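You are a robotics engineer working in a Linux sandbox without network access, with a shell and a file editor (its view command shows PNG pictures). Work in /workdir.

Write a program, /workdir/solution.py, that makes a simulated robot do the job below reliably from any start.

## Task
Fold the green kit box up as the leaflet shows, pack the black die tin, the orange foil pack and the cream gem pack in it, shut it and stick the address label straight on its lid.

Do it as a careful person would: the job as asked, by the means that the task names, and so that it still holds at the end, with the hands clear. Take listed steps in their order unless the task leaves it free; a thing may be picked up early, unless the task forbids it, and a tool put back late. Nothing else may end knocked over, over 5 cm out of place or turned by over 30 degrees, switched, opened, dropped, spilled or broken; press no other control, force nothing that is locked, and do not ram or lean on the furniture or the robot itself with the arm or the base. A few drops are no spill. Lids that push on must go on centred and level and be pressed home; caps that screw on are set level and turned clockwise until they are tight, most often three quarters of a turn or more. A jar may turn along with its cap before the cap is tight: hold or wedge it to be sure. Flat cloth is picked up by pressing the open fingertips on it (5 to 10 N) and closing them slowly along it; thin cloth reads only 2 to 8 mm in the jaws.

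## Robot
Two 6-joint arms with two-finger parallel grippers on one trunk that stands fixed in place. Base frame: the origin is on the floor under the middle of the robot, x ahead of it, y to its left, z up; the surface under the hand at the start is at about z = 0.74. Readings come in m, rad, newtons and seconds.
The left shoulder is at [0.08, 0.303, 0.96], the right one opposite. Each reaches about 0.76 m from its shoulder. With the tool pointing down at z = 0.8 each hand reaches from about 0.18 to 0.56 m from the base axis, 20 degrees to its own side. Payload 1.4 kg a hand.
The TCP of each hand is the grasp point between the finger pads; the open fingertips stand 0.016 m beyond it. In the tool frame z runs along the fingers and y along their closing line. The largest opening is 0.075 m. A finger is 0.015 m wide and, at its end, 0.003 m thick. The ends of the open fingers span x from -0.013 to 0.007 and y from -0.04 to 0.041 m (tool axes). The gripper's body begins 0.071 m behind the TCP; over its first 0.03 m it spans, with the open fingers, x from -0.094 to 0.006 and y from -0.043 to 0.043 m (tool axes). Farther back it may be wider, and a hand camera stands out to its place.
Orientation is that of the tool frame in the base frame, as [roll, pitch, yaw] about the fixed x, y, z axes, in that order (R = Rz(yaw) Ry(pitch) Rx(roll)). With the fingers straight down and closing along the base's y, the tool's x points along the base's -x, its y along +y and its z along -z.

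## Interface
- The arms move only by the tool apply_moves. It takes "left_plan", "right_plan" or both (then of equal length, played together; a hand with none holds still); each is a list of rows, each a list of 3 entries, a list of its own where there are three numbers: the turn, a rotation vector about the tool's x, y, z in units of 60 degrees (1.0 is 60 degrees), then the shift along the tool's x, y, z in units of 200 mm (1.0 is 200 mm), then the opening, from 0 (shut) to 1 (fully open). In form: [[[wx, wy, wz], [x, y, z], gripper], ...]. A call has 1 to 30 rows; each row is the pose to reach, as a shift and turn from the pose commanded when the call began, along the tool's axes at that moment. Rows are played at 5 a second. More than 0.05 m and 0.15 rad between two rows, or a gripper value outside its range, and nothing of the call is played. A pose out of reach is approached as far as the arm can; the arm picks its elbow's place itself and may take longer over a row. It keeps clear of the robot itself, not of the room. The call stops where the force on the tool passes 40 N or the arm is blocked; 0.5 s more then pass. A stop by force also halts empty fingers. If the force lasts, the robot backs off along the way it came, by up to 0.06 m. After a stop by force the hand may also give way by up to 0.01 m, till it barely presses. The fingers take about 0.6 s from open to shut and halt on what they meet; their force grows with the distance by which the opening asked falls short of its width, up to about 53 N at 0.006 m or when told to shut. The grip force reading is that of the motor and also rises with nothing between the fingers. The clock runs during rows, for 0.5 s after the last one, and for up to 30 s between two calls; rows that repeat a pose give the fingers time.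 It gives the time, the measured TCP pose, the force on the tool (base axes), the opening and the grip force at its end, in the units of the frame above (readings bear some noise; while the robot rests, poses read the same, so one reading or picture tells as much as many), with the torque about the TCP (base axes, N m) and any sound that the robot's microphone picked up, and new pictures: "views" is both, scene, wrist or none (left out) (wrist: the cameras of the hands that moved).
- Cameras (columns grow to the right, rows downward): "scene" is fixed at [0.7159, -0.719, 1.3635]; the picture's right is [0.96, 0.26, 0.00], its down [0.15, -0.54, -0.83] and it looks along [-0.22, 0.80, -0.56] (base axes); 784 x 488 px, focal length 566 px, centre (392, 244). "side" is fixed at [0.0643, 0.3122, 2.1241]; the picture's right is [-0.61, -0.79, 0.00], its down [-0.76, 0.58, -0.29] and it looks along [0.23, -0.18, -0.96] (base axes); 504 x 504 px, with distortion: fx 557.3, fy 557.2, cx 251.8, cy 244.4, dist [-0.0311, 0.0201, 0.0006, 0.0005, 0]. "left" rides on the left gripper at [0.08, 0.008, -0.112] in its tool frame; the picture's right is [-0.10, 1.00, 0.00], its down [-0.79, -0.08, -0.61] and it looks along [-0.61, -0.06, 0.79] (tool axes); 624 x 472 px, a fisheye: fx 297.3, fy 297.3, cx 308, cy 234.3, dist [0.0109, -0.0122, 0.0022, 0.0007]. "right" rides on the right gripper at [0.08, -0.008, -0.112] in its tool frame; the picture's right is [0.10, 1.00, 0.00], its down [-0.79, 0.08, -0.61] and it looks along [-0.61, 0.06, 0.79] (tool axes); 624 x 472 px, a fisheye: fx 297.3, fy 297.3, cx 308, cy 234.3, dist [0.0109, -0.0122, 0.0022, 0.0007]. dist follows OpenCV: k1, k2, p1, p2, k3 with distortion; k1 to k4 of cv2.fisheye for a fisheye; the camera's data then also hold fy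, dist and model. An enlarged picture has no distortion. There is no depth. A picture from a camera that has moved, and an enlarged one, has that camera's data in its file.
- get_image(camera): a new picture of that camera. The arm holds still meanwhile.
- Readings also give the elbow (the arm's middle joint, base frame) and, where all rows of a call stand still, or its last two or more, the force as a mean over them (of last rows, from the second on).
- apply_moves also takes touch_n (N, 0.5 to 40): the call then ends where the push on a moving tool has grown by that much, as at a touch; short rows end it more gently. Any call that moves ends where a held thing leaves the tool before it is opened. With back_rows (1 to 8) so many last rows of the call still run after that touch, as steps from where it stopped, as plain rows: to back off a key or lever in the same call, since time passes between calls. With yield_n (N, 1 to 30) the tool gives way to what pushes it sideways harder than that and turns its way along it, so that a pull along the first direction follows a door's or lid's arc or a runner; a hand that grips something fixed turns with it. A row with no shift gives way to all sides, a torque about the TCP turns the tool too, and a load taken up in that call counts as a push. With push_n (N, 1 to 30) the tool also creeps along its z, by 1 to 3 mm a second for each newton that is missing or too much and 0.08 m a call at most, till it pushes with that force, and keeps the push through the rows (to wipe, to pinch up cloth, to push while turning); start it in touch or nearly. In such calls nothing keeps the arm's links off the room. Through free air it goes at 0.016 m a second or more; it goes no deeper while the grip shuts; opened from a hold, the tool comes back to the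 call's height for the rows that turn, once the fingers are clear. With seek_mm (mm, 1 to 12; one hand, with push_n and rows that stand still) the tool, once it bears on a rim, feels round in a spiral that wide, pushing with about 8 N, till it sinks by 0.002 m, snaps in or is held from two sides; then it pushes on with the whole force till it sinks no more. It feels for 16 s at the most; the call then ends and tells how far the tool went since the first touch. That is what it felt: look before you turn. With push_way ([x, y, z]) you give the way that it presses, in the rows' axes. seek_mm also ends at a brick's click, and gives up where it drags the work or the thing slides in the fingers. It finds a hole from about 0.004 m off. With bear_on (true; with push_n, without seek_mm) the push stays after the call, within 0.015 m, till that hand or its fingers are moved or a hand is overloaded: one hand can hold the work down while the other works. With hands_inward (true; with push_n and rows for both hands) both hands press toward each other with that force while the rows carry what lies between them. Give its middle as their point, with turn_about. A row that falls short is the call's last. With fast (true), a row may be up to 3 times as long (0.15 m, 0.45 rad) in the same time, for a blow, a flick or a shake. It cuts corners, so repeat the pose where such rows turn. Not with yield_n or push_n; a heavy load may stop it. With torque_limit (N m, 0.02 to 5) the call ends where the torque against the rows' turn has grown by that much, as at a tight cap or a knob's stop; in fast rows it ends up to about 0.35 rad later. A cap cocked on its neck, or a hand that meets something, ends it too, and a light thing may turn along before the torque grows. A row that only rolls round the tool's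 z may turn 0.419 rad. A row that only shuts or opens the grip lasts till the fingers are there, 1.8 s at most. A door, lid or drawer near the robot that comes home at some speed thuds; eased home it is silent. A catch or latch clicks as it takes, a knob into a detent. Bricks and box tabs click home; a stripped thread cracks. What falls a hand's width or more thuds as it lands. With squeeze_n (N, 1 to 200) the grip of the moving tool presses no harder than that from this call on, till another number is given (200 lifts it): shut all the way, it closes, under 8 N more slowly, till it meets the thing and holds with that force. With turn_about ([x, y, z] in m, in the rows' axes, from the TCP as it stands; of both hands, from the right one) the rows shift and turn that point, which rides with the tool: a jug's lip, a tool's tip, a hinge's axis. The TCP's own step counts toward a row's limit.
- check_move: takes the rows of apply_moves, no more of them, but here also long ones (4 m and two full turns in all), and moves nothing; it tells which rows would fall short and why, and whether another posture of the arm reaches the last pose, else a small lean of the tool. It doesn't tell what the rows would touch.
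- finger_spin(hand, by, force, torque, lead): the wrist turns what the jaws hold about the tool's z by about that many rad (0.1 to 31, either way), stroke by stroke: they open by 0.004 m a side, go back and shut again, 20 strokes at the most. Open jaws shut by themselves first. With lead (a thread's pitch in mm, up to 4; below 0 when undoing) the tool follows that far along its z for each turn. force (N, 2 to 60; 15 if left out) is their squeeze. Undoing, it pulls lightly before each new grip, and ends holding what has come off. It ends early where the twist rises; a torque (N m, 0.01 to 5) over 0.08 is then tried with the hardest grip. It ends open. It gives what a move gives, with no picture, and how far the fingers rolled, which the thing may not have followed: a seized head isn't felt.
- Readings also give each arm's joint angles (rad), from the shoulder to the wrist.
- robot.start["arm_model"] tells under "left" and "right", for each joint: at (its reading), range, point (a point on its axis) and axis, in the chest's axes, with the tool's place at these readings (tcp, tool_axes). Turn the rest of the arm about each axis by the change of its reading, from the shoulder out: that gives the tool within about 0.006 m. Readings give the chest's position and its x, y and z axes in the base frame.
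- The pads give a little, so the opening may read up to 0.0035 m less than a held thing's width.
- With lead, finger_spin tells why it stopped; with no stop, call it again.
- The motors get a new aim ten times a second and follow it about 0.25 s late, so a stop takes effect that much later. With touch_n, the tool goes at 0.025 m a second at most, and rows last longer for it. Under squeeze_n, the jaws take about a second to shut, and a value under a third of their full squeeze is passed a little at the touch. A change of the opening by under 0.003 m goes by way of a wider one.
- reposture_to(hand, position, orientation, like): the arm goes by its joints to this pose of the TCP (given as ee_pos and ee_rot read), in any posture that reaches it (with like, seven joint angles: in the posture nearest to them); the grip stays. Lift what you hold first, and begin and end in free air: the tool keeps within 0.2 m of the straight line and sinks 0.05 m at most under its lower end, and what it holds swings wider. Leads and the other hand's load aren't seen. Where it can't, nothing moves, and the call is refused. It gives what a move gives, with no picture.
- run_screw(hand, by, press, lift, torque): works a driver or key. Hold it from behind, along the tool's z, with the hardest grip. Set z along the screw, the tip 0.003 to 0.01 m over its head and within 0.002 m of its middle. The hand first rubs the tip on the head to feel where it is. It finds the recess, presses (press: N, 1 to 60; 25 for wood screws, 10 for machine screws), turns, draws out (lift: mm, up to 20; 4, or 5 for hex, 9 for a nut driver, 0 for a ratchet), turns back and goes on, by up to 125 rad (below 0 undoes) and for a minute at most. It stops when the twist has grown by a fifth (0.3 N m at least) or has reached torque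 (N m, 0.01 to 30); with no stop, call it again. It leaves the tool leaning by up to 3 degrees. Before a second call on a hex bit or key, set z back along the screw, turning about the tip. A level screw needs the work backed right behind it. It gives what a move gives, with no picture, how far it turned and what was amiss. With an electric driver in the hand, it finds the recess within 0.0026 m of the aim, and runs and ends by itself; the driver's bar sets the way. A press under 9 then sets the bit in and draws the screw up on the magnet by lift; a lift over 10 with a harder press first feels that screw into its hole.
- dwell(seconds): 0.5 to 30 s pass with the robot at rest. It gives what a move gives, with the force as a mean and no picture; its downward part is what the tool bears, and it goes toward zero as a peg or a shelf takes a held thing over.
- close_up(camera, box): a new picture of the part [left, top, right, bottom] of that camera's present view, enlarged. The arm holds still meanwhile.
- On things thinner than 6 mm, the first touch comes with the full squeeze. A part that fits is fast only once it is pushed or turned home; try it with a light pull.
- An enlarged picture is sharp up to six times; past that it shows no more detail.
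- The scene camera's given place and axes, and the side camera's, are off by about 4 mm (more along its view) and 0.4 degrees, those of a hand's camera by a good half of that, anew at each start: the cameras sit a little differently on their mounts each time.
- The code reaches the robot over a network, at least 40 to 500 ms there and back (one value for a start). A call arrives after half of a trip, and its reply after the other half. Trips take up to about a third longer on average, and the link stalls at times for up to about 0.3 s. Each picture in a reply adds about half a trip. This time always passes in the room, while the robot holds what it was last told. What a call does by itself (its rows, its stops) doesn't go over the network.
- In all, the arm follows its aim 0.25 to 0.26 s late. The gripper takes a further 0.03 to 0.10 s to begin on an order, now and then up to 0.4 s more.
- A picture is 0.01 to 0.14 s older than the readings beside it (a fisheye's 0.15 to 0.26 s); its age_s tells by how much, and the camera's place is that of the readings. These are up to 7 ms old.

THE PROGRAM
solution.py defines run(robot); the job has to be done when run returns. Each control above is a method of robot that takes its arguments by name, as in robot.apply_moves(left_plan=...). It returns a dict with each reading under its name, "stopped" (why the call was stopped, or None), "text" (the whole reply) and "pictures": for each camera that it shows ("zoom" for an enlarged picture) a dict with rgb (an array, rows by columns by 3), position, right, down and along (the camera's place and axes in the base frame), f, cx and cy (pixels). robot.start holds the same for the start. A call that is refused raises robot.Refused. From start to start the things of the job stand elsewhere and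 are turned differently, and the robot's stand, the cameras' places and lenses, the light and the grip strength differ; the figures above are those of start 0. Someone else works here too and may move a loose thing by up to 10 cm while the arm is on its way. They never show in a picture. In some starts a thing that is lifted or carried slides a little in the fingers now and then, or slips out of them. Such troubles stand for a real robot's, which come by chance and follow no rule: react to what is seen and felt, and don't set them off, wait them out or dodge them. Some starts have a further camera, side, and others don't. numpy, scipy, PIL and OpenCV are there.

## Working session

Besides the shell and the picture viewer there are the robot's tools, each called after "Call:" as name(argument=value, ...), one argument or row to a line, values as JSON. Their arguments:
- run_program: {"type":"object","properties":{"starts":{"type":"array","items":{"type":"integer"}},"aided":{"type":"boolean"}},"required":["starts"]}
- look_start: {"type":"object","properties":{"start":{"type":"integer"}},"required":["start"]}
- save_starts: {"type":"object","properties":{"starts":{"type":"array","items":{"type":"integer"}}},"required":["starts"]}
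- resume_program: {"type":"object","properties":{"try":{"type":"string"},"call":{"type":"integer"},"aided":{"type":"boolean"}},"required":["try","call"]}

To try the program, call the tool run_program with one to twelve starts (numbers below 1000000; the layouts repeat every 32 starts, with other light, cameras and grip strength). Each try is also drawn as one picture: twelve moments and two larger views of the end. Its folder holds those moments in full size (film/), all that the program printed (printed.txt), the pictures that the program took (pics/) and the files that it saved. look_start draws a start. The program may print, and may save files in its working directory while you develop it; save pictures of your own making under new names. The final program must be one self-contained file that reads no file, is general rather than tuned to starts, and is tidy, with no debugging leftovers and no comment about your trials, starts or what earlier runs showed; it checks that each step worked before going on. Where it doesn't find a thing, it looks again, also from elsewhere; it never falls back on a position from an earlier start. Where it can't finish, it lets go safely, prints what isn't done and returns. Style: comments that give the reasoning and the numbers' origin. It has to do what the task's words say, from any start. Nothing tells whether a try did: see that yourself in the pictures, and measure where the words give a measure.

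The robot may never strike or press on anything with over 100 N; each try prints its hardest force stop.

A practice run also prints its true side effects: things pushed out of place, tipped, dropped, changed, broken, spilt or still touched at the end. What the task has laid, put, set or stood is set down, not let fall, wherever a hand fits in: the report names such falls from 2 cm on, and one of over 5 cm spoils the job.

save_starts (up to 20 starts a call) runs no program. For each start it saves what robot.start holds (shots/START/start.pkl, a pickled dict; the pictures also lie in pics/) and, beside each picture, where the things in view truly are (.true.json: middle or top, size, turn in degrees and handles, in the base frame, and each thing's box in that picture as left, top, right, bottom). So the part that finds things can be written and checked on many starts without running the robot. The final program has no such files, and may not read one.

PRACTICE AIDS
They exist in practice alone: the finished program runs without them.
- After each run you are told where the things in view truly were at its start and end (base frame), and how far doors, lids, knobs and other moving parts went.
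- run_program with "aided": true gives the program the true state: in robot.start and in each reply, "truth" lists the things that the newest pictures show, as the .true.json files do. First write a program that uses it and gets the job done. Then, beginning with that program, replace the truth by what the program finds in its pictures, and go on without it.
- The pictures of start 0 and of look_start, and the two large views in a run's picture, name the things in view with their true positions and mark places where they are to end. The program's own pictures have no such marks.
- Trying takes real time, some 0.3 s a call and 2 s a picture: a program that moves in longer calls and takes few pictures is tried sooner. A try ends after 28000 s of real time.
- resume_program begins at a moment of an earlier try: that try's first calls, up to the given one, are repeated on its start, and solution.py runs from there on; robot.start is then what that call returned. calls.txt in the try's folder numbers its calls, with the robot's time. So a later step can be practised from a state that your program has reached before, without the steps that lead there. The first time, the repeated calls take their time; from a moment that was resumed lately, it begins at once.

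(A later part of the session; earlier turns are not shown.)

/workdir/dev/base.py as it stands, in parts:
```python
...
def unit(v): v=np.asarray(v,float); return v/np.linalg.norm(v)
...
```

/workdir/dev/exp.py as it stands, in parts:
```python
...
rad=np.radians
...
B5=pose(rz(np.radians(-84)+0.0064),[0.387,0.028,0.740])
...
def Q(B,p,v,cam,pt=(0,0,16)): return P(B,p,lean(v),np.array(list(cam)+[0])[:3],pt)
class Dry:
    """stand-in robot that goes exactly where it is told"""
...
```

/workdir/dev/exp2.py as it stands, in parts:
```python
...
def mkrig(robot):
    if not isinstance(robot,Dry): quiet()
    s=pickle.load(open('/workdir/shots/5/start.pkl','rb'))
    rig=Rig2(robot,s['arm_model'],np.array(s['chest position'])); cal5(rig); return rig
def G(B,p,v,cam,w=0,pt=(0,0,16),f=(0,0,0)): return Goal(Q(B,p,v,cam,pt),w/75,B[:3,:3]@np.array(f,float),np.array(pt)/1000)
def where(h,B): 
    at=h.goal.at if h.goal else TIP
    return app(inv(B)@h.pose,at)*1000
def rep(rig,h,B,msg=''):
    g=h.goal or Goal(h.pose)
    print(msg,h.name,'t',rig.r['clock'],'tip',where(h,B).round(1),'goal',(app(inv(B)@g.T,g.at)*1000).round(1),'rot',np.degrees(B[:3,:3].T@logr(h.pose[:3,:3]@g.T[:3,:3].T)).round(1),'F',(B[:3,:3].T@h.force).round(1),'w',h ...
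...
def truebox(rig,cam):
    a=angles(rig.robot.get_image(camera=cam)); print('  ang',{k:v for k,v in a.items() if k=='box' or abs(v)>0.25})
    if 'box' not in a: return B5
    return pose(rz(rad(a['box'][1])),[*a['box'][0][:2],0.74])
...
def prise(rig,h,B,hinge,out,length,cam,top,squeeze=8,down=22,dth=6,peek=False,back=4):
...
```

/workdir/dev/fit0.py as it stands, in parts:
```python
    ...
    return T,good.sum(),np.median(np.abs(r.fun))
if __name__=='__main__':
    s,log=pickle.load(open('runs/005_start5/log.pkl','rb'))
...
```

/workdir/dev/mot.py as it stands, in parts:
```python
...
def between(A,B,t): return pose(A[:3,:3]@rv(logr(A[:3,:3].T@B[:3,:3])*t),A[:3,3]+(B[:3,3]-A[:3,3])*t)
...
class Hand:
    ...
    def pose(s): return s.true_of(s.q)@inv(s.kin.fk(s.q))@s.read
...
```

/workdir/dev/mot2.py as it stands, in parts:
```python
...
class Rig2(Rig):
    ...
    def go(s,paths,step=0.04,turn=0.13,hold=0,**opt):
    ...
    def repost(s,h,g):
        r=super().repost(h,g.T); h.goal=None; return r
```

```bash
cd /workdir/dev; cat exp.py exp2.py
```

```text
from mot import *
import os
rad=np.radians
def cal5(rig):
    d=np.radians
    rig.L.cal=np.r_[d([-0.63,0.12,0.12,0.69,-1.36,0.8]),d([-0.03,-0.01,-0.01]),[-0.0002,0.0019,-0.001],d([0,0.02,0.06,0.22,0.07,-0.02]),d([0,0,0,0.17,0.07,-0.17]),d([0.34,-0.82,0.02]),[0.0024,0.0013,-0.0008]]
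    rig.R.cal=np.r_[d([-0.1,-0.65,0.45,-2.27,-1.58,-1.69]),d([-0.07,0.11,0.04]),[0.001,0.0008,0.002],d([0,0.04,0,0.16,-0.03,0]),d([0,-0.02,0.01,0.2,0.09,0.02]),d([-0.13,-0.24,0]),[-0.0061,-0.0021,-0.0002]]
def mkrig(robot):
    s=pickle.load(open('/workdir/shots/5/start.pkl','rb'))
    rig=Rig(robot,s['arm_model'],np.array(s['chest position'])); cal5(rig); return rig
B5=pose(rz(np.radians(-84)+0.0064),[0.387,0.028,0.740])
def angles(r):
    o={}
    for t in r.get('truth',[]):
        if 'now' in t: o[t['name'][14:]]=t['now']
        elif t['name']=='green kit box': o['box']=(t['centre'],t['yaw'],t['tilt'])
    return o
def snap(rig,cam='scene',at=(0.39,0.028,0.78),half=0.2):
    c=rig.robot.start['pictures'].get(cam) if 'pictures' in rig.robot.start and cam in rig.robot.start['pictures'] else pickle.load(open('/workdir/shots/5/start.pkl','rb'))['pictures'][cam]
    q=app(inv(cam_pose(c)),at); uv=project(c,q); w=half/q[2]*c['f']; H,W=c['rgb'].shape[:2]; h=w*H/W
    r=rig.robot.close_up(camera=cam,box=[int(max(0,uv[0]-w)),int(max(0,uv[1]-h)),int(min(W,uv[0]+w)),int(min(H,uv[1]+h))])
    print('  snap',angles(r)); return r
def tip(B,p,R,pt=(0,0,16)):
    """tool pose with tool point pt (mm) at box point p (mm); R in world axes"""
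    return pose(R,app(B,np.array(p)/1000)-R@(np.array(pt)/1000))
def rep(rig,h,B,msg='',pt=(0,0,16)):
    print(msg,h.name,'t',rig.r['clock'],'tip',(app(inv(B)@h.pose,np.array(pt)/1000)*1000).round(1),'aim',(app(inv(B)@h.aim,np.array(pt)/1000)*1000).round(1),'F',(B[:3,:3].T@h.force).round(1),'w',h.width,rig.r['stopped'])
def ori(z,x):
    z=unit(z); x=unit(np.array(x,float)-z*(z@x)); return np.array([x,np.cross(z,x),z]).T
def P(B,p,z,x,pt=(0,0,16)): return tip(B,p,B[:3,:3]@ori(z,x),pt)
def sd(a): return np.sin(rad(a))
def cd(a): return np.cos(rad(a))
def ang(rig,*names,cam='side'):
    r=rig.robot.get_image(camera=cam); a=angles(r); print('  ang',{k:v for k,v in a.items() if k=='box' or abs(v)>0.25})
import sys
def quiet(): sys.stdout=open('log.txt','w',buffering=1)
def lean(v):
    """tool z for a wrist that leans by |v| degrees toward the horizontal direction v"""
    v=np.array(v,float); a=np.linalg.norm(v); d=v/max(a,1e-9); return np.array([-d[0]*sd(a),-d[1]*sd(a),-cd(a)])
def Q(B,p,v,cam,pt=(0,0,16)): return P(B,p,lean(v),np.array(list(cam)+[0])[:3],pt)
class Dry:
    """stand-in robot that goes exactly where it is told"""
    Refused=Exception
    def __init__(s):
        s.start=pickle.load(open('/workdir/shots/5/start.pkl','rb')); s.r=dict(s.start); s.r.update(text='',stopped=None,truth=[])
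        s.k={h:Kin(s.start['arm_model'][h],np.array(s.start['chest position'])) for h in ('left','right')}
    def put(s,h,T,g=None):
        q,e=s.k[h].ik(T,joints(s.r,h),100); j=np.zeros(7); j[J6]=q
        if e>1e-3: print('   DRY unreachable',h,T[:3,3],e,q)
        s.r[h+'_joint angles']=j; s.r[h+'_ee_pos']=T[:3,3]; s.r[h+'_ee_rot']=Rot.from_matrix(T[:3,:3]).as_euler('xyz')
        if g is not None: s.r[h+'_width']=g*0.075
    def apply_moves(s,**k):
        for h in ('left','right'):
            T=read_pose(s.r,h)
            for w,p,g in k.get(h+'_plan',[]): s.put(h,T@pose(rv(np.array(w)*np.radians(60)),np.array(p)*0.2),g)
        return dict(s.r)
    def reposture_to(s,hand,position,orientation,**k): s.put(hand,pose(Rot.from_euler('xyz',orientation).as_matrix(),position)); return dict(s.r)
    def get_image(s,**k): return dict(s.r)
    close_up=dwell=get_image
def hold(B,s,p,l=42): return (Q(B,p,(s*l,0),(0,-1),(0,0,16)),0)
class Panel:
    def __init__(s,B,hinge,out,length,cam,side=(0,0)): s.B=B; s.hinge=np.array(hinge,float); s.out=np.array(out,float); s.n=length; s.cam=cam; s.side=np.array(side,float)
    def at(s,th,r,l=12,dz=0,side=0,w=32):
        v=s.out*l+s.side*side; sg=np.sign(ori(lean(v),np.r_[s.cam,0])[:2,1]@s.out); s.pt=(0,sg*(w/2+1),16)
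        return (Q(s.B,np.r_[s.hinge+s.out*r*cd(th),r*sd(th)+dz],v,s.cam,s.pt),w/75)
def flick(rig,h,p,l=10,inter=18,top=30,dth=15,gap=8):
    rig.move({h:[p.at(0,p.n+gap,l,12)]})
    rig.move({h:[p.at(0,p.n+gap,l,-2)]},step=0.005)
    rig.move({h:[p.at(0,p.n-inter,l,-2)]},step=0.007); rep(rig,h,p.B,pt=p.pt)
    rig.move({h:[p.at(t,p.n-inter,l,(inter)*sd(t)) for t in np.arange(dth,top+1,dth)]+[p.at(top,p.n+20,l),p.at(top,p.n+20,l,10)]},step=0.05); ang(rig,cam=h.name)
from exp import *
from mot2 import *
def mkrig(robot):
    if not isinstance(robot,Dry): quiet()
    s=pickle.load(open('/workdir/shots/5/start.pkl','rb'))
    rig=Rig2(robot,s['arm_model'],np.array(s['chest position'])); cal5(rig); return rig
def G(B,p,v,cam,w=0,pt=(0,0,16),f=(0,0,0)): return Goal(Q(B,p,v,cam,pt),w/75,B[:3,:3]@np.array(f,float),np.array(pt)/1000)
def where(h,B): 
    at=h.goal.at if h.goal else TIP
    return app(inv(B)@h.pose,at)*1000
def rep(rig,h,B,msg=''):
    g=h.goal or Goal(h.pose)
    print(msg,h.name,'t',rig.r['clock'],'tip',where(h,B).round(1),'goal',(app(inv(B)@g.T,g.at)*1000).round(1),'rot',np.degrees(B[:3,:3].T@logr(h.pose[:3,:3]@g.T[:3,:3].T)).round(1),'F',(B[:3,:3].T@h.force).round(1),'w',h.width)
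def hold(B,s,p,f=0,l=42): return G(B,p,(s*l,0),(0,-1),0,f=(0,0,-f))
def press(rig,h,B,p,f=25,l=42):
    s=1 if h.name=='right' else -1
    rig.go({h:[hold(B,s,(*p,16),l=l)]}); rig.go({h:[hold(B,s,(*p,4),l=l),hold(B,s,(*p,3),f/2,l=l),hold(B,s,(*p,2),f,l=l)]},step=0.005); rep(rig,h,B,'press')
class Panel:
    def __init__(s,B,hinge,out,length,cam,side=(0,0)): s.B=B; s.hinge=np.array(hinge,float); s.out=np.array(out,float); s.n=length; s.cam=cam; s.side=np.array(side,float)
    def at(s,th,r,l=10,dz=0,side=0,w=32,fr=0,ft=0):
        v=s.out*l+s.side*side; sg=np.sign(ori(lean(v),np.r_[s.cam,0])[:2,1]@s.out)
        e=np.r_[s.out*cd(th),sd(th)]; t=np.r_[-s.out*sd(th),cd(th)]
        return G(s.B,np.r_[s.hinge,dz]+e*r,v,s.cam,w,(0,sg*(w/2+1),16),t*ft-e*fr)
def catch(rig,h,p,l=10,f=9,gap=6):
    rig.go({h:[p.at(0,p.n+gap,l,12)]})
    rig.go({h:[p.at(0,p.n+gap,l,0,ft=-4)]},step=0.005); z=where(h,p.B)[2]; rep(rig,h,p.B,'table')
    rig.go({h:[p.at(0,p.n+1,l,z,fr=2),p.at(0,p.n,l,z,fr=f/2+1),p.at(0,p.n,l,z,fr=f,ft=-1)]}); rep(rig,h,p.B,'edge')
    return z
def truebox(rig,cam):
    a=angles(rig.robot.get_image(camera=cam)); print('  ang',{k:v for k,v in a.items() if k=='box' or abs(v)>0.25})
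    if 'box' not in a: return B5
    return pose(rz(rad(a['box'][1])),[*a['box'][0][:2],0.74])
def zoomtip(rig,h,at=None,half=22):
    c=pickle.load(open('/workdir/shots/5/start.pkl','rb')); X=inv(read_pose(c,h.name))@cam_pose(c['pictures'][h.name])
    u,v=project(c['pictures'][h.name],app(inv(X),h.goal.at if at is None else at))
    r=rig.robot.close_up(camera=h.name,box=[int(u-half*1.32),int(v-half),int(u+half*1.32),int(v+half)])
    print('    zoom',{k:v for k,v in angles(r).items() if k=='box' or abs(v)>0.15})
def prise(rig,h,B,hinge,out,length,cam,top,squeeze=8,down=22,dth=6,peek=False,back=4):
    out=np.array(out,float); hinge=np.array(hinge,float)
    w0=min(75,length+back+3)
    def at(b,w,ask,dz=0,f=0,shift=0,mid=False):
        v=out*(np.degrees(3/w)-b); sg=-np.sign(ori(lean(v),np.r_[cam,0])[:2,1]@out)
        g=G(B,np.r_[hinge+out*(length-w+shift),3+dz],v,cam,ask,(0,sg*(w/2+1),16),(0,0,-f))
        if mid: g.at=TIP
        return g
    rig.go({h:[at(0,w0,w0,40,shift=3),at(0,w0,w0,10,shift=3)]})
    rig.go({h:[at(0,w0,w0,0,shift=3),at(0,w0,w0,0,down/2,3,True),at(0,w0,w0,0,down,3,True)]},step=0.005); rep(rig,h,B,'down')
    rig.go({h:[at(0,w0,length-8,0,down,3,True)]},hold=6,squeeze_n=squeeze); rep(rig,h,B,'squeezed'); w=h.width*1000
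    if peek:
        for b in range(0,top+1,dth):
            g=at(b,w,length-8,0,down); rig.go({h:[g]}); rep(rig,h,B,b); zoomtip(rig,h,g.at*[1,-1,1])
    else:
        rig.go({h:[at(b,w,length-8,0,down) for b in range(0,top+1,dth)]}); rep(rig,h,B,'rolled'); ang(rig,cam=h.name)
    rig.go({h:[at(top,w,75,0,5),at(top,w,75,10),at(top/2,w,75,70)]},squeeze_n=200); ang(rig,cam=h.name)
```

View /workdir/start0/pics/000_scene.png

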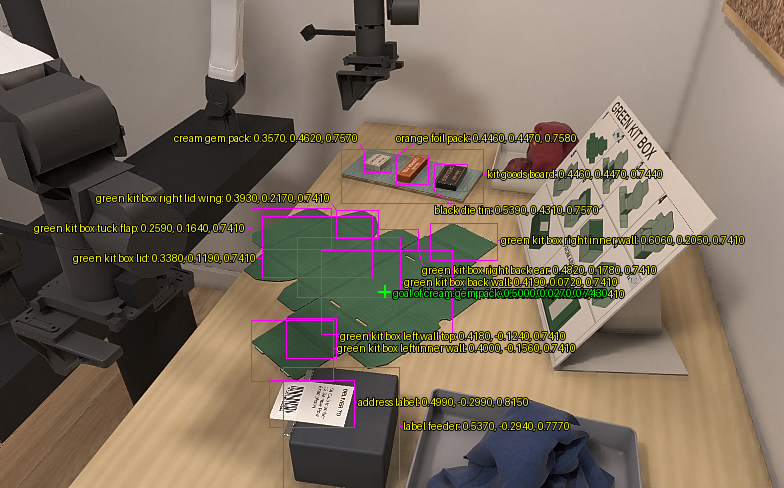

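```bash
cd /workdir; ls runs; ls runs/023_start5 runs/023_start5/pics; ls shots/5 shots/5/pics
```

```text
002_start0
003_start5
005_start5
006_start0
007_start5
008_start5
009_start5
010_start5
011_start5
012_start5
013_start5
014_start5
015_start5
016_start5
017_start5
018_start5
019_start5
020_start5
021_start5
022_start5
023_start5
runs/023_start5:
calls.txt
film
film.png
log.txt
pics
printed.txt
solution.py

runs/023_start5/pics:
000_left.json
000_left.png
000_right.json
000_right.png
000_scene.json
000_scene.png
000_side.json
000_side.png
007_zoom.json
007_zoom.png
011_zoom.json
011_zoom.png
013_zoom.json
013_zoom.png
015_zoom.json
015_zoom.png
018_zoom.json
018_zoom.png
020_zoom.json
020_zoom.png
022_zoom.json
022_zoom.png
025_zoom.json
025_zoom.png
027_zoom.json
027_zoom.png
029_zoom.json
029_zoom.png
032_zoom.json
032_zoom.png
034_zoom.json
034_zoom.png
shots/5:
pics
start.pkl

shots/5/pics:
000_left.json
000_left.png
000_left.true.json
000_right.json
000_right.png
000_right.true.json
000_scene.json
000_scene.png
000_scene.true.json
000_side.json
000_side.png
000_side.true.json
```

```bash
cd /workdir; cat > solution.py <<'E'
import sys
sys.path.insert(0,'/workdir/dev')
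from exp2 import *
def run(robot):
    rig=mkrig(robot); L,R=rig.L,rig.R; B=B5
    rig.repost(L,G(B,(-45,-90,150),(0,0),(-1,0),75))
    prise(rig,L,B,(-45,-61.5),(0,-1),69.4,(-1,0),24,peek=True,dth=4)
    rig.go({L:[G(B,(-120,0,100),(0,0),(0,-1),75)]})
    prise(rig,L,B,(-95,88),(-1,0),57.4,(0,-1),24,squeeze=14)
    rig.go({L:[G(B,(-250,0,150),(0,0),(0,-1),75)]})
    rig.repost(R,G(B,(200,0,150),(0,0),(0,-1),75))
    prise(rig,R,B,(174,0),(1,0),67.2,(0,-1),30)
    prise(rig,R,B,(95,88),(1,0),57.4,(0,-1),24)
if __name__=='__main__': run(Dry())
E
python solution.py 2>&1 | grep -v zoom | tail -22
```

```text
rolled right t 0.0 tip [165.3  12.9 -14.8] goal [182.  -0.   3.] rot [ 3.5  4.3 -2.5] F [0.5 0.9 0.6] w 0.059199999999999996
  ang {}
  ang {}
down right t 0.0 tip [127.4  93.2 -16.2] goal [124.2  88.    1.5] rot [ 1.2 -1.1  0. ] F [0.5 0.9 0.6] w 0.0644
squeezed right t 0.0 tip [127.4  93.2 -16.2] goal [124.2  88.    1.5] rot [ 1.2 -1.1  0. ] F [0.5 0.9 0.6] w 0.04939999999999999
Traceback (most recent call last):
  File "/workdir/solution.py", line 14, in <module>
    if __name__=='__main__': run(Dry())
                             ~~~^^^^^^^
  File "/workdir/solution.py", line 13, in run
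    prise(rig,R,B,(95,88),(1,0),57.4,(0,-1),24)
    ~~~~~^^^^^^^^^^^^^^^^^^^^^^^^^^^^^^^^^^^^^^
  File "/workdir/dev/exp2.py", line 53, in prise
    rig.go({h:[at(b,w,length-8,0,down) for b in range(0,top+1,dth)]}); rep(rig,h,B,'rolled'); ang(rig,cam=h.name)
    ~~~~~~^^^^^^^^^^^^^^^^^^^^^^^^^^^^^^^^^^^^^^^^^^^^^^^^^^^^^^^^^^^
  File "/workdir/dev/mot2.py", line 35, in go
    for j in range(1,k+1): part[h].append(s.command(h,cur[h][2].toward(nxt[h],j/k),part[h][-1][1]))
                                          ~~~~~~~~~^^^^^^^^^^^^^^^^^^^^^^^^^^^^^^^^^^^^^^^^^^^^^^^
  File "/workdir/dev/mot2.py", line 21, in command
    if e>1e-3: raise RuntimeError(f'{h.name} cannot reach {g.T[:3,3]} {e:.3f} {q}')
               ^^^^^^^^^^^^^^^^^^^^^^^^^^^^^^^^^^^^^^^^^^^^^^^^^^^^^^^^^^^^^^^^^^^^
RuntimeError: right cannot reach [ 0.4884 -0.0875  0.7626] 0.003 [0.4756 1.5967 0.0349 1.5359 1.734  0.3954]
```

```bash
cd /workdir; sed -i 's/prise(rig,R,B,(95,88),(1,0),57.4,(0,-1),24)/prise(rig,R,B,(95,-92),(1,0),57.4,(0,-1),30)/' solution.py; python solution.py 2>&1 | grep -v zoom | tail -3
```

```text
rolled right t 0.0 tip [ 83.3 -76.7 -14.2] goal [103. -92.   3.] rot [ 4.1  4.6 -2.5] F [0.5 0.9 0.6] w 0.04939999999999999
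  ang {}
  ang {}
```

Call:
run_program(
  starts=[5],
  aided=true,
)

```text
start 5: the program ran to its end; ended at 86 s after 44 calls; force stops 0; side effects: none; picture: runs/024_start5/film.png
truly, at the start (base frame, m): green kit box middle [0.387, 0.028, 0.741], turned -84.0 degrees; black die tin middle [0.506, 0.355, 0.757], turned -84.0 degrees; green kit box inside top [0.391, 0.028, 0.743], turned -84.0 degrees; orange foil pack middle [0.411, 0.351, 0.758], turned -87.0 degrees; cream gem pack middle [0.321, 0.347, 0.757], turned -91.0 degrees; address label middle [0.447, -0.397, 0.815], turned -86.0 degrees; label feeder middle [0.485, -0.394, 0.777], turned -86.0 degrees; green kit box left inner wall middle [0.365, 0.235, 0.741], turned to 0.0 degrees (shut 90.0, open 0.0); green kit box left wall top middle [0.369, 0.198, 0.741], turned to 0.0 degrees (shut 90.0, open 0.0); green kit box left outer wall middle [0.373, 0.16, 0.741], turned to 0.0 degrees (shut 90.0, open 0.0); green kit box left front ear middle [0.28, 0.14, 0.741], turned to -0.0 degrees (shut 90.0, open 0.0); kit goods board middle [0.411, 0.351, 0.744], turned -87.0 degrees; green kit box left back ear middle [0.469, 0.16, 0.741], turned to 0.0 degrees (shut 90.0, open 0.0); green kit box right inner wall middle [0.409, -0.179, 0.741], turned to 0.0 degrees (shut 90.0, open 0.0); green kit box front wall middle [0.292, 0.018, 0.741], turned to 0.0 degrees (shut 90.0, open 0.0); green kit box right wall top middle [0.405, -0.142, 0.741], turned to 0.0 degrees (shut 90.0, open 0.0)
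truly, at the end (base frame, m): green kit box middle [0.386, 0.026, 0.742], turned -84.0 degrees; black die tin middle [0.506, 0.356, 0.757], turned -84.0 degrees; green kit box inside top [0.39, 0.026, 0.743], turned -84.0 degrees; orange foil pack middle [0.411, 0.351, 0.758], turned -87.0 degrees; cream gem pack middle [0.321, 0.347, 0.757], turned -91.0 degrees; address label middle [0.447, -0.397, 0.815], turned -86.0 degrees; green kit box right front ear middle [0.305, -0.106, 0.746], turned to 7.7 degrees (shut 90.0, open 0.0); green kit box right outer wall middle [0.4, -0.107, 0.742], turned to 0.1 degrees (shut 90.0, open 0.0); green kit box right wall top middle [0.404, -0.144, 0.742], turned to -0.3 degrees (shut 90.0, open 0.0); green kit box front wall middle [0.291, 0.015, 0.743], turned to 1.9 degrees (shut 90.0, open 0.0); green kit box right inner wall middle [0.408, -0.181, 0.746], turned to 7.9 degrees (shut 90.0, open 0.0); green kit box left inner wall middle [0.363, 0.232, 0.742], turned to -0.0 degrees (shut 90.0, open 0.0); green kit box left wall top middle [0.367, 0.195, 0.742], turned to 0.0 degrees (shut 90.0, open 0.0); kit goods board middle [0.411, 0.351, 0.744], turned -87.0 degrees; green kit box left outer wall middle [0.371, 0.158, 0.742], turned to -0.0 degrees (shut 90.0, open 0.0); green kit box right back ear middle [0.493, -0.086, 0.742], turned to 0.0 degrees (shut 90.0, open 0.0)
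truly, parts that move: green kit box left inner wall turns from 90 (shut) to 0 (open) degrees: 0 at the start, 0 to 0 on the way, -0 at the end; green kit box left wall top turns from 90 (shut) to 0 (open) degrees: 0 at the start, 0 to 0 on the way, 0 at the end; green kit box left outer wall turns from 90 (shut) to 0 (open) degrees: 0 at the start, 0 to 0.1 on the way, -0 at the end; green kit box left front ear turns from 90 (shut) to 0 (open) degrees: -0 at the start, -0 to -0 on the way, 0 at the end; green kit box left back ear turns from 90 (shut) to 0 (open) degrees: 0 at the start, 0 to 23.2 on the way, 6.1 at the end; green kit box right inner wall turns from 90 (shut) to 0 (open) degrees: 0 at the start, 0 to 27 on the way, 7.9 at the end; green kit box front wall turns from 90 (shut) to 0 (open) degrees: 0 at the start, 0 to 15.8 on the way, 1.9 at the end; green kit box right wall top turns from 90 (shut) to 0 (open) degrees: 0 at the start, -0.3 to 3 on the way, -0.3 at the end
```

```bash
cd /workdir; d=$(ls -d runs/*|tail -1); cat $d/log.txt; ls $d/pics/*zoom.png
```

```text
down left t 5.0 tip [-45.2 -98.6   0.3] goal [-45.  -97.4   1.5] rot [-0.6 -0.2  0. ] F [ 2.8  1.8 20.1] w 0.075
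squeezed left t 12.2 tip [-45.4 -98.5   0.1] goal [-45.  -97.4   1.5] rot [-0.4 -0.2  0. ] F [ 0.9 -0.4 22.2] w 0.0706
0 left t 13.4 tip [-45.2 -63.2   1.1] goal [-45.  -60.3   3. ] rot [-0.8 -0.1 -0.1] F [ 1.5  0.7 20.7] w 0.0706
    zoom {'box': ([0.386, 0.028, 0.742], -84.0, 0)}
4 left t 15.2 tip [-45.8 -62.2   1.2] goal [-45.  -60.3   3. ] rot [-0.3 -0.1  0.1] F [ 0.7 -2.  20.1] w 0.0704
    zoom {'box': ([0.386, 0.028, 0.742], -84.0, 0), 'front wall': 3.9}
8 left t 17.2 tip [-45.4 -61.9   1.6] goal [-45.  -60.3   3. ] rot [-0.2  0.   0.1] F [ 0.1 -2.1 18.1] w 0.0702
    zoom {'box': ([0.386, 0.028, 0.741], -84.0, 0), 'front wall': 8.1}
12 left t 19.1 tip [-44.7 -61.1   1.2] goal [-45.  -60.3   3. ] rot [-0.1 -0.1  0.1] F [-0.2 -2.9 18.1] w 0.0702
    zoom {'box': ([0.386, 0.028, 0.741], -84.0, 0), 'front wall': 12.1}
16 left t 20.9 tip [-44.7 -60.4   1.4] goal [-45.  -60.3   3. ] rot [0.5 0.2 0.1] F [-1.1 -2.8 18.5] w 0.0699
    zoom {'box': ([0.386, 0.028, 0.741], -84.0, 0), 'front wall': 15.8}
20 left t 23.3 tip [-43.5 -58.    0.5] goal [-45.  -60.3   3. ] rot [ 0.5  0.  -0.2] F [ 2.1  2.8 16.8] w 0.0616
    zoom {'box': ([0.386, 0.028, 0.742], -84.0, 0), 'front wall': 1.8}
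24 left t 25.2 tip [-43.7 -57.4   0. ] goal [-45.  -60.3   3. ] rot [ 1.  -0.2 -0.4] F [-0.9 -1.6 15.6] w 0.0616
    zoom {'box': ([0.386, 0.028, 0.742], -84.0, 0), 'front wall': 1.8}
  ang {'box': ([0.386, 0.028, 0.742], -84.0, 0), 'front wall': 1.8}
down left t 35.5 tip [-126.2   88.1   -0.2] goal [-124.2   88.     1.5] rot [0.1 0.5 0.1] F [ 1.7  3.7 20.4] w 0.0646
squeezed left t 42.7 tip [-125.6   87.6   -0.3] goal [-124.2   88.     1.5] rot [0.  0.3 0.1] F [-1.7 -0.3 19.4] w 0.0564
rolled left t 45.2 tip [-95.2  88.8   0.5] goal [-96.  88.   3.] rot [ 0.1 -0.7  0. ] F [-1.6 -1.7 19.4] w 0.0538
  ang {'box': ([0.386, 0.029, 0.742], -84.0, 0), 'left back ear': 23.2, 'front wall': 1.8}
  ang {'box': ([0.385, 0.029, 0.742], -84.0, 0), 'left back ear': 6.1, 'left lid wing': 0.3, 'front wall': 1.8}
down right t 55.4 tip [208.8   1.1  -1. ] goal [208.1   0.    1.5] rot [ 0.  -0.3 -0.1] F [ 1.  -2.3 15.6] w 0.075
squeezed right t 62.6 tip [209.    1.   -1.2] goal [208.1   0.    1.5] rot [ 0.1 -0.1 -0.1] F [ 0.8 -1.1 18.7] w 0.0683
rolled right t 64.8 tip [170.8   1.5  -0.4] goal [172.9  -0.    3. ] rot [ 0.4  0.8 -0.1] F [ 2.1 -1.4 18.3] w 0.0655
  ang {'box': ([0.386, 0.026, 0.742], -84.0, 0), 'right inner wall': 27.0, 'right wall top': 3.0}
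  ang {'box': ([0.386, 0.026, 0.742], -84.0, 0), 'right inner wall': 7.9, 'right wall top': -0.3, 'left back ear': 6.1}
down right t 72.4 tip [126.1 -92.   -0.4] goal [124.2 -92.    1.5] rot [ 0.  -0.4  0.2] F [ 1.4 -2.5 15.9] w 0.0642
squeezed right t 79.6 tip [125.1 -92.4  -0.5] goal [124.2 -92.    1.5] rot [ 0.3 -0.3  0.2] F [ 1.9  1.3 17. ] w 0.0587
rolled right t 82.3 tip [ 90.7 -91.4  -1.3] goal [ 93.7 -92.    3. ] rot [ 0.4  0.7 -0.4] F [ 0.3  0.8 13.3] w 0.0495
  ang {'box': ([0.386, 0.025, 0.742], -84.0, 0), 'right front ear': 7.7, 'right wall top': -0.3, 'front wall': 0.3, 'right inner wall': 7.9}
  ang {'box': ([0.386, 0.026, 0.742], -84.0, 0), 'right front ear': 7.7, 'right wall top': -0.3, 'front wall': 1.9, 'right inner wall': 7.9}
runs/024_start5/pics/008_zoom.png
runs/024_start5/pics/010_zoom.png
runs/024_start5/pics/013_zoom.png
runs/024_start5/pics/015_zoom.png
runs/024_start5/pics/017_zoom.png
runs/024_start5/pics/020_zoom.png
runs/024_start5/pics/022_zoom.png
```

```bash
cd /workdir
cat > solution.py <<'E'
import sys
sys.path.insert(0,'/workdir/dev')
from exp2 import *
def drag(rig,B,pl,pr,B2,f,l=20):
    L,R=rig.L,rig.R
    W=pose(rz(-np.pi/2),[0,0,0.74])
    def at(h,Bx,p,z,ff):
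        q=app(inv(W)@Bx,np.r_[p,0]/1000)*1000; s=1 if h is R else -1
        return G(W,(q[0],q[1],z),(s*l,-8),(0,-1),0,f=(0,0,-ff))
    rig.go({L:[at(L,B,pl,40,0),at(L,B,pl,12,0)],R:[at(R,B,pr,40,0),at(R,B,pr,12,0)]})
    rig.go({h:[at(h,B,p,3,0),at(h,B,p,2,f)] for h,p in((L,pl),(R,pr))},step=0.005)
    for h in (L,R): rep(rig,h,B,'on')
    n=8
    rig.go({h:[at(h,between(B,B2,t/n),p,2,f) for t in range(1,n+1)] for h,p in((L,pl),(R,pr))},step=0.012)
    for h in (L,R): rep(rig,h,B2,'moved')
    rig.go({h:[at(h,B2,p,3,0),at(h,B2,p,30,0)] for h,p in((L,pl),(R,pr))})
    Bt=truebox(rig,'side'); print('wanted',B2[:3,3],np.degrees(np.arctan2(B2[1,0],B2[0,0]))); return Bt if not isinstance(rig.robot,Dry) else B2
def run(robot):
    rig=mkrig(robot); L,R=rig.L,rig.R; B=B5
    rig.go({L:[G(B,(-140,0,100),(-20,-8),(0,-1),0)],R:[G(B,(140,0,100),(20,-8),(0,-1),0)]})
    B=drag(rig,B,(-140,0),(140,0),pose(None,[-0.04,0,0])@B,6)
    B=drag(rig,B,(-140,0),(140,0),B@pose(rz(rad(25))),6)
    B=drag(rig,B,(-140,0),(140,0),B@pose(rz(rad(-31))),12)
if __name__=='__main__': run(Dry())
E
python solution.py | tail -5
```

```text
on right t 0.0 tip [147.   -9.2  -7.6] goal [140.  -0.   2.] rot [-2.  -2.5  0.1] F [0.9 0.6 0.6] w 0.0
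moved left t 0.0 tip [-149.9   -4.3   -4.7] goal [-140.   -0.    2.] rot [-0.5  3.  -0.2] F [ 0.4 -0.7 -0.3] w 0.0
moved right t 0.0 tip [150.6  -3.5  -5.6] goal [140.  -0.   2.] rot [-0.3 -3.1  0.1] F [0.4 1.  0.6] w 0.0
  ang {}
wanted [0.347 0.028 0.74 ] -89.63330701111627
```

Call:
run_program(
  starts=[5],
  aided=true,
)

```text
start 5: the program ran to its end; ended at 27 s after 16 calls; force stops 0; side effects: none; picture: runs/025_start5/film.png
truly, at the start (base frame, m): green kit box middle [0.387, 0.028, 0.741], turned -84.0 degrees; black die tin middle [0.506, 0.355, 0.757], turned -84.0 degrees; green kit box inside top [0.391, 0.028, 0.743], turned -84.0 degrees; orange foil pack middle [0.411, 0.351, 0.758], turned -87.0 degrees; cream gem pack middle [0.321, 0.347, 0.757], turned -91.0 degrees; address label middle [0.447, -0.397, 0.815], turned -86.0 degrees; label feeder middle [0.485, -0.394, 0.777], turned -86.0 degrees; green kit box left inner wall middle [0.365, 0.235, 0.741], turned to 0.0 degrees (shut 90.0, open 0.0); green kit box left wall top middle [0.369, 0.198, 0.741], turned to 0.0 degrees (shut 90.0, open 0.0); green kit box left outer wall middle [0.373, 0.16, 0.741], turned to 0.0 degrees (shut 90.0, open 0.0); green kit box left front ear middle [0.28, 0.14, 0.741], turned to -0.0 degrees (shut 90.0, open 0.0); kit goods board middle [0.411, 0.351, 0.744], turned -87.0 degrees; green kit box left back ear middle [0.469, 0.16, 0.741], turned to 0.0 degrees (shut 90.0, open 0.0); green kit box right inner wall middle [0.409, -0.179, 0.741], turned to 0.0 degrees (shut 90.0, open 0.0); green kit box front wall middle [0.292, 0.018, 0.741], turned to 0.0 degrees (shut 90.0, open 0.0); green kit box right wall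 top middle [0.405, -0.142, 0.741], turned to 0.0 degrees (shut 90.0, open 0.0)
truly, at the end (base frame, m): green kit box middle [0.379, 0.023, 0.742], turned -88.0 degrees; black die tin middle [0.506, 0.355, 0.757], turned -84.0 degrees; green kit box inside top [0.383, 0.023, 0.743], turned -88.0 degrees; orange foil pack middle [0.411, 0.351, 0.758], turned -87.0 degrees; cream gem pack middle [0.321, 0.347, 0.757], turned -91.0 degrees; address label middle [0.447, -0.397, 0.815], turned -86.0 degrees; green kit box left outer wall middle [0.374, 0.156, 0.742], turned to -0.0 degrees (shut 90.0, open 0.0); green kit box right front ear middle [0.289, -0.103, 0.742], turned to 0.1 degrees (shut 90.0, open 0.0); green kit box right outer wall middle [0.384, -0.11, 0.742], turned to 0.0 degrees (shut 90.0, open 0.0); green kit box left back ear middle [0.469, 0.149, 0.742], turned to 0.2 degrees (shut 90.0, open 0.0); green kit box left wall top middle [0.373, 0.194, 0.742], turned to 0.7 degrees (shut 90.0, open 0.0); green kit box right wall top middle [0.385, -0.147, 0.742], turned to 0.5 degrees (shut 90.0, open 0.0); green kit box left inner wall middle [0.371, 0.231, 0.742], turned to -0.0 degrees (shut 90.0, open 0.0); green kit box right inner wall middle [0.387, -0.185, 0.742], turned to 0.0 degrees (shut 90.0, open 0.0); green kit box left front ear middle [0.28, 0.142, 0.742], turned to 0.1 degrees (shut 90.0, open 0.0); green kit box front wall middle [0.283, 0.02, 0.742], turned to 0.1 degrees (shut 90.0, open 0.0)
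truly, parts that move: green kit box left inner wall turns from 90 (shut) to 0 (open) degrees: 0 at the start, 0 to 0 on the way, -0 at the end; green kit box left wall top turns from 90 (shut) to 0 (open) degrees: 0 at the start, 0 to 0.8 on the way, 0.7 at the end; green kit box left outer wall turns from 90 (shut) to 0 (open) degrees: 0 at the start, -0.1 to 0 on the way, -0 at the end; green kit box left front ear turns from 90 (shut) to 0 (open) degrees: -0 at the start, -0 to 0.1 on the way, 0.1 at the end; green kit box left back ear turns from 90 (shut) to 0 (open) degrees: 0 at the start, 0 to 0.2 on the way, 0.2 at the end; green kit box right inner wall turns from 90 (shut) to 0 (open) degrees: 0 at the start, 0 to 0 on the way, 0 at the end; green kit box front wall turns from 90 (shut) to 0 (open) degrees: 0 at the start, 0 to 0.1 on the way, 0.1 at the end; green kit box right wall top turns from 90 (shut) to 0 (open) degrees: 0 at the start, 0 to 0.5 on the way, 0.5 at the end
```

```bash
cd /workdir; d=$(ls -d runs/*|tail -1); cat $d/log.txt
```

```text
on left t 5.8 tip [-142.4    0.8    3.7] goal [-140.   -0.    2.] rot [0.1 0.4 0. ] F [-2.  -0.3 10.5] w 0.0
on right t 5.8 tip [142.4  -1.5   2.8] goal [140.  -0.   2.] rot [-0.3 -0.5  0.3] F [ 0.3 -0.7  5.6] w 0.0
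moved left t 8.5 tip [-138.3   23.9    4.5] goal [-140.    0.    2.] rot [ 5.7 -0.1  0.2] F [-1.6  6.3  8.2] w 0.0
moved right t 8.5 tip [143.3  21.    3.2] goal [140.  -0.   2.] rot [ 4.5 -0.9 -0.1] F [1.7 4.7 6.8] w 0.0
  ang {'box': ([0.376, 0.027, 0.742], -84.0, 0), 'left wall top': 0.4, 'right wall top': 0.3}
wanted [0.347 0.028 0.74 ] -83.63330701111627
on left t 13.9 tip [-139.8   -2.7    3.1] goal [-140.   -0.    2.] rot [-0.7 -0.3  0.3] F [-2.9 -0.1 12.4] w 0.0
on right t 13.9 tip [141.1  -1.4   2.5] goal [140.  -0.   2.] rot [-0.4 -0.1 -0.2] F [ 1.1  0.6 10.5] w 0.0
moved left t 16.6 tip [-126.8   28.     2.8] goal [-140.    0.    2.] rot [ 6.8 -2.   0.5] F [-3.1  9.1 16.8] w 0.0
moved right t 16.6 tip [134.3 -25.1   2.1] goal [140.  -0.   2.] rot [-5.3  1.5  0.3] F [-1.  -7.7  8.6] w 0.0
  ang {'box': ([0.376, 0.023, 0.742], -77.0, 0), 'left wall top': 0.5, 'right wall top': 0.5}
wanted [0.376 0.027 0.74 ] -59.00000000000001
on left t 21.9 tip [-142.5   -1.7    2.9] goal [-140.   -0.    2.] rot [-0.6  0.3  0.5] F [-1.1  1.8 17.5] w 0.0
on right t 21.9 tip [141.2  -2.2   1.9] goal [140.  -0.   2.] rot [-0.3 -0.4 -0.1] F [ 0.9 -3.2 12. ] w 0.0
moved left t 24.5 tip [-133.1  -41.     2.6] goal [-140.    0.    2.] rot [-8.7 -1.7  0. ] F [ 0.6 -9.  12. ] w 0.0
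moved right t 24.5 tip [131.3  32.    2.3] goal [140.  -0.   2.] rot [ 7.4  1.2 -1. ] F [ 0.9  6.8 12.3] w 0.0
  ang {'box': ([0.379, 0.023, 0.742], -88.0, 0), 'left wall top': 0.7, 'right wall top': 0.5}
wanted [0.376 0.023 0.74 ] -108.0
```

```bash
cd /workdir; cat > solution.py <<'E'
import sys
sys.path.insert(0,'/workdir/dev')
from exp2 import *
def test(rig,B,name,v,cam,w,f,d,pt=(0,0,16),step=0.012):
    h=rig.R; d=np.array(d,float)
    def at(p,z,ff): return G(B,(p[0],p[1],z),v,cam,w,pt,f=ff)
    rig.go({h:[at((20,0),40,(0,0,0)),at((20,0),12,(0,0,0))]})
    rig.go({h:[at((20,0),3,(0,0,0)),at((20,0),2,(0,0,-f))]},step=0.005); a=where(h,B)
    u=unit(d)*f*0.6
    rig.go({h:[at((20,0),2,(*u,-f)),at(d+(20,0),2,(*u,-f))]},step=step); b=where(h,B); F=B[:3,:3].T@h.force
    Bt=truebox(rig,'side'); print(name,'tip moved',(b-a).round(1),'box moved',((inv(B)@Bt)[:3,3]*1000).round(1),'F',F.round(1))
    rig.go({h:[at(b[:2],3,(0,0,0)),at(b[:2],30,(0,0,0))]})
    return Bt
def run(robot):
    rig=mkrig(robot); L,R=rig.L,rig.R; B=B5
    rig.go({R:[G(B,(20,0,100),(0,-8),(0,-1),0)]})
    B=test(rig,B,'shut lean20 6N',(20,-8),(0,-1),0,6,(0,-50))
    B=test(rig,B,'shut lean20 6N side',(20,-8),(0,-1),0,6,(50,0))
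    B=test(rig,B,'shut vert 6N',(0,0),(0,-1),0,6,(-50,0))
    B=test(rig,B,'open vert 6N',(0,0),(0,-1),60,6,(50,0))
    B=test(rig,B,'pad edge 6N',(15,0),(0,-1),60,6,(-50,0),pt=(0,-31,16))
    B=test(rig,B,'shut vert 3N',(0,0),(0,-1),0,3,(50,0))
    B=test(rig,B,'shut vert 12N',(0,0),(0,-1),0,12,(-50,0))
    B=test(rig,B,'shut vert 6N fast',(0,0),(0,-1),0,6,(0,50),step=0.03)
if __name__=='__main__': run(Dry())
E
python - <<'E'
import sys; sys.path.insert(0,'dev')
from exp2 import *
print(app(inv(B5)@Q(B5,(0,0,0),(15,0),(0,-1)),[[0,-.031,.016],[0,.031,.016]]))
E
python solution.py | tail -2
```

```text
[[ 0.0299 -0.     -0.008 ]
 [-0.0299  0.      0.008 ]]
  ang {}
shut vert 12N tip moved [-72.8   3.3   1.5] box moved [0. 0. 0.] F [0.5 0.9 0.6]Traceback (most recent call last):
  File "/workdir/solution.py", line 25, in <module>
    if __name__=='__main__': run(Dry())
                             ~~~^^^^^^^
  File "/workdir/solution.py", line 23, in run
    B=test(rig,B,'shut vert 12N',(0,0),(0,-1),0,12,(-50,0))
  File "/workdir/solution.py", line 12, in test
    rig.go({h:[at(b[:2],3,(0,0,0)),at(b[:2],30,(0,0,0))]})
    ~~~~~~^^^^^^^^^^^^^^^^^^^^^^^^^^^^^^^^^^^^^^^^^^^^^^^^
  File "/workdir/dev/mot2.py", line 35, in go
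    for j in range(1,k+1): part[h].append(s.command(h,cur[h][2].toward(nxt[h],j/k),part[h][-1][1]))
                                          ~~~~~~~~~^^^^^^^^^^^^^^^^^^^^^^^^^^^^^^^^^^^^^^^^^^^^^^^
  File "/workdir/dev/mot2.py", line 21, in command
    if e>1e-3: raise RuntimeError(f'{h.name} cannot reach {g.T[:3,3]} {e:.3f} {q}')
               ^^^^^^^^^^^^^^^^^^^^^^^^^^^^^^^^^^^^^^^^^^^^^^^^^^^^^^^^^^^^^^^^^^^^
RuntimeError: right cannot reach [0.3877 0.0799 0.759 ] 0.006 [0.7996 1.664  0.0349 1.5359 1.5932 0.7166]
```

```bash
cd /workdir; sed -i "/pad edge/d; s/(20,0),40/(60,-20),40/; s/at((20,0)/at((60,-20)/g; s/d+(20,0)/d+(60,-20)/; s/0,3,(50,0))/0,3,(-50,0))/; s/0,12,(-50,0))/0,12,(50,0))/" solution.py; python solution.py | tail -2
```

```text
  ang {}
shut vert 6N fast tip moved [-1.6 62.5 -0.9] box moved [0. 0. 0.] F [0.5 0.9 0.6]
```

Call:
run_program(
  starts=[5],
  aided=true,
)

```text
start 5: the program ran to its end; ended at 54 s after 36 calls; force stops 0; side effects: none; picture: runs/026_start5/film.png
truly, at the start (base frame, m): green kit box middle [0.387, 0.028, 0.741], turned -84.0 degrees; black die tin middle [0.506, 0.355, 0.757], turned -84.0 degrees; green kit box inside top [0.391, 0.028, 0.743], turned -84.0 degrees; orange foil pack middle [0.411, 0.351, 0.758], turned -87.0 degrees; cream gem pack middle [0.321, 0.347, 0.757], turned -91.0 degrees; address label middle [0.447, -0.397, 0.815], turned -86.0 degrees; label feeder middle [0.485, -0.394, 0.777], turned -86.0 degrees; green kit box left inner wall middle [0.365, 0.235, 0.741], turned to 0.0 degrees (shut 90.0, open 0.0); green kit box left wall top middle [0.369, 0.198, 0.741], turned to 0.0 degrees (shut 90.0, open 0.0); green kit box left outer wall middle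 [0.373, 0.16, 0.741], turned to 0.0 degrees (shut 90.0, open 0.0); green kit box left front ear middle [0.28, 0.14, 0.741], turned to -0.0 degrees (shut 90.0, open 0.0); kit goods board middle [0.411, 0.351, 0.744], turned -87.0 degrees; green kit box left back ear middle [0.469, 0.16, 0.741], turned to 0.0 degrees (shut 90.0, open 0.0); green kit box right inner wall middle [0.409, -0.179, 0.741], turned to 0.0 degrees (shut 90.0, open 0.0); green kit box front wall middle [0.292, 0.018, 0.741], turned to 0.0 degrees (shut 90.0, open 0.0); green kit box right wall top middle [0.405, -0.142, 0.741], turned to 0.0 degrees (shut 90.0, open 0.0)
truly, at the end (base frame, m): green kit box middle [0.369, -0.016, 0.741], turned -81.0 degrees; black die tin middle [0.506, 0.355, 0.757], turned -84.0 degrees; green kit box inside top [0.373, -0.015, 0.743], turned -81.0 degrees; orange foil pack middle [0.411, 0.351, 0.758], turned -87.0 degrees; cream gem pack middle [0.321, 0.347, 0.757], turned -91.0 degrees; address label middle [0.447, -0.397, 0.815], turned -86.0 degrees; green kit box right outer wall middle [0.391, -0.147, 0.742], turned to 0.0 degrees (shut 90.0, open 0.0); green kit box right back ear middle [0.483, -0.121, 0.742], turned to 0.2 degrees (shut 90.0, open 0.0); green kit box back wall middle [0.464, 0.0, 0.741], turned to -0.0 degrees (shut 90.0, open 0.0); green kit box right wall top middle [0.397, -0.184, 0.742], turned to 0.0 degrees (shut 90.0, open 0.0); green kit box front wall middle [0.275, -0.031, 0.742], turned to 0.2 degrees (shut 90.0, open 0.0); green kit box right front ear middle [0.296, -0.152, 0.742], turned to 0.1 degrees (shut 90.0, open 0.0); green kit box right inner wall middle [0.403, -0.221, 0.742], turned to 0.0 degrees (shut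 90.0, open 0.0); green kit box right lid wing middle [0.576, -0.096, 0.742], turned to 0.1 degrees (shut 90.0, open 0.0); green kit box left outer wall middle [0.348, 0.116, 0.742], turned to 0.0 degrees (shut 90.0, open 0.0); green kit box lid middle [0.557, 0.015, 0.741], turned to 0.0 degrees (shut 90.0, open 0.0)
truly, parts that move: green kit box left inner wall turns from 90 (shut) to 0 (open) degrees: 0 at the start, 0 to 0 on the way, 0 at the end; green kit box left wall top turns from 90 (shut) to 0 (open) degrees: 0 at the start, 0 to 0 on the way, 0 at the end; green kit box left outer wall turns from 90 (shut) to 0 (open) degrees: 0 at the start, -0.1 to 0 on the way, 0 at the end; green kit box left front ear turns from 90 (shut) to 0 (open) degrees: -0 at the start, -0 to -0 on the way, 0 at the end; green kit box left back ear turns from 90 (shut) to 0 (open) degrees: 0 at the start, 0 to 0.3 on the way, 0.3 at the end; green kit box right inner wall turns from 90 (shut) to 0 (open) degrees: 0 at the start, 0 to 0 on the way, 0 at the end; green kit box front wall turns from 90 (shut) to 0 (open) degrees: 0 at the start, 0 to 0.2 on the way, 0.2 at the end; green kit box right wall top turns from 90 (shut) to 0 (open) degrees: 0 at the start, 0 to 0 on the way, 0 at the end
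```

```bash
cd /workdir; d=$(ls -d runs/*|tail -1); grep -v ang $d/log.txt
```

```text
shut lean20 6N tip moved [ -3.2 -43.6  -0.1] box moved [ -4.  -26.7   0. ] F [-0.2  4.8  5.7]
shut lean20 6N side tip moved [44.2  3.7  0.3] box moved [28.9 -2.5  0. ] F [-4.9  1.7  5.6]
shut vert 6N tip moved [-54.1   1.2   0.7] box moved [-21.1  -0.2   0. ] F [ 2.1 -1.   3.7]
open vert 6N tip moved [47.4  0.4  0.3] box moved [34.6 -7.8  0. ] F [-6.4  2.4  9.8]
shut vert 3N tip moved [-48.6   0.3   0.2] box moved [-23.1   0.8   0. ] F [ 3.7 -2.5  4.8]
shut vert 12N tip moved [49.   2.4 -0.2] box moved [27.8 -2.9  0. ] F [-6.2  2.4 10.5]
shut vert 6N fast tip moved [-0.6 51.1  0.1] box moved [-0.5 20.2  0. ] F [ 1.9 -6.7  5.8]
```

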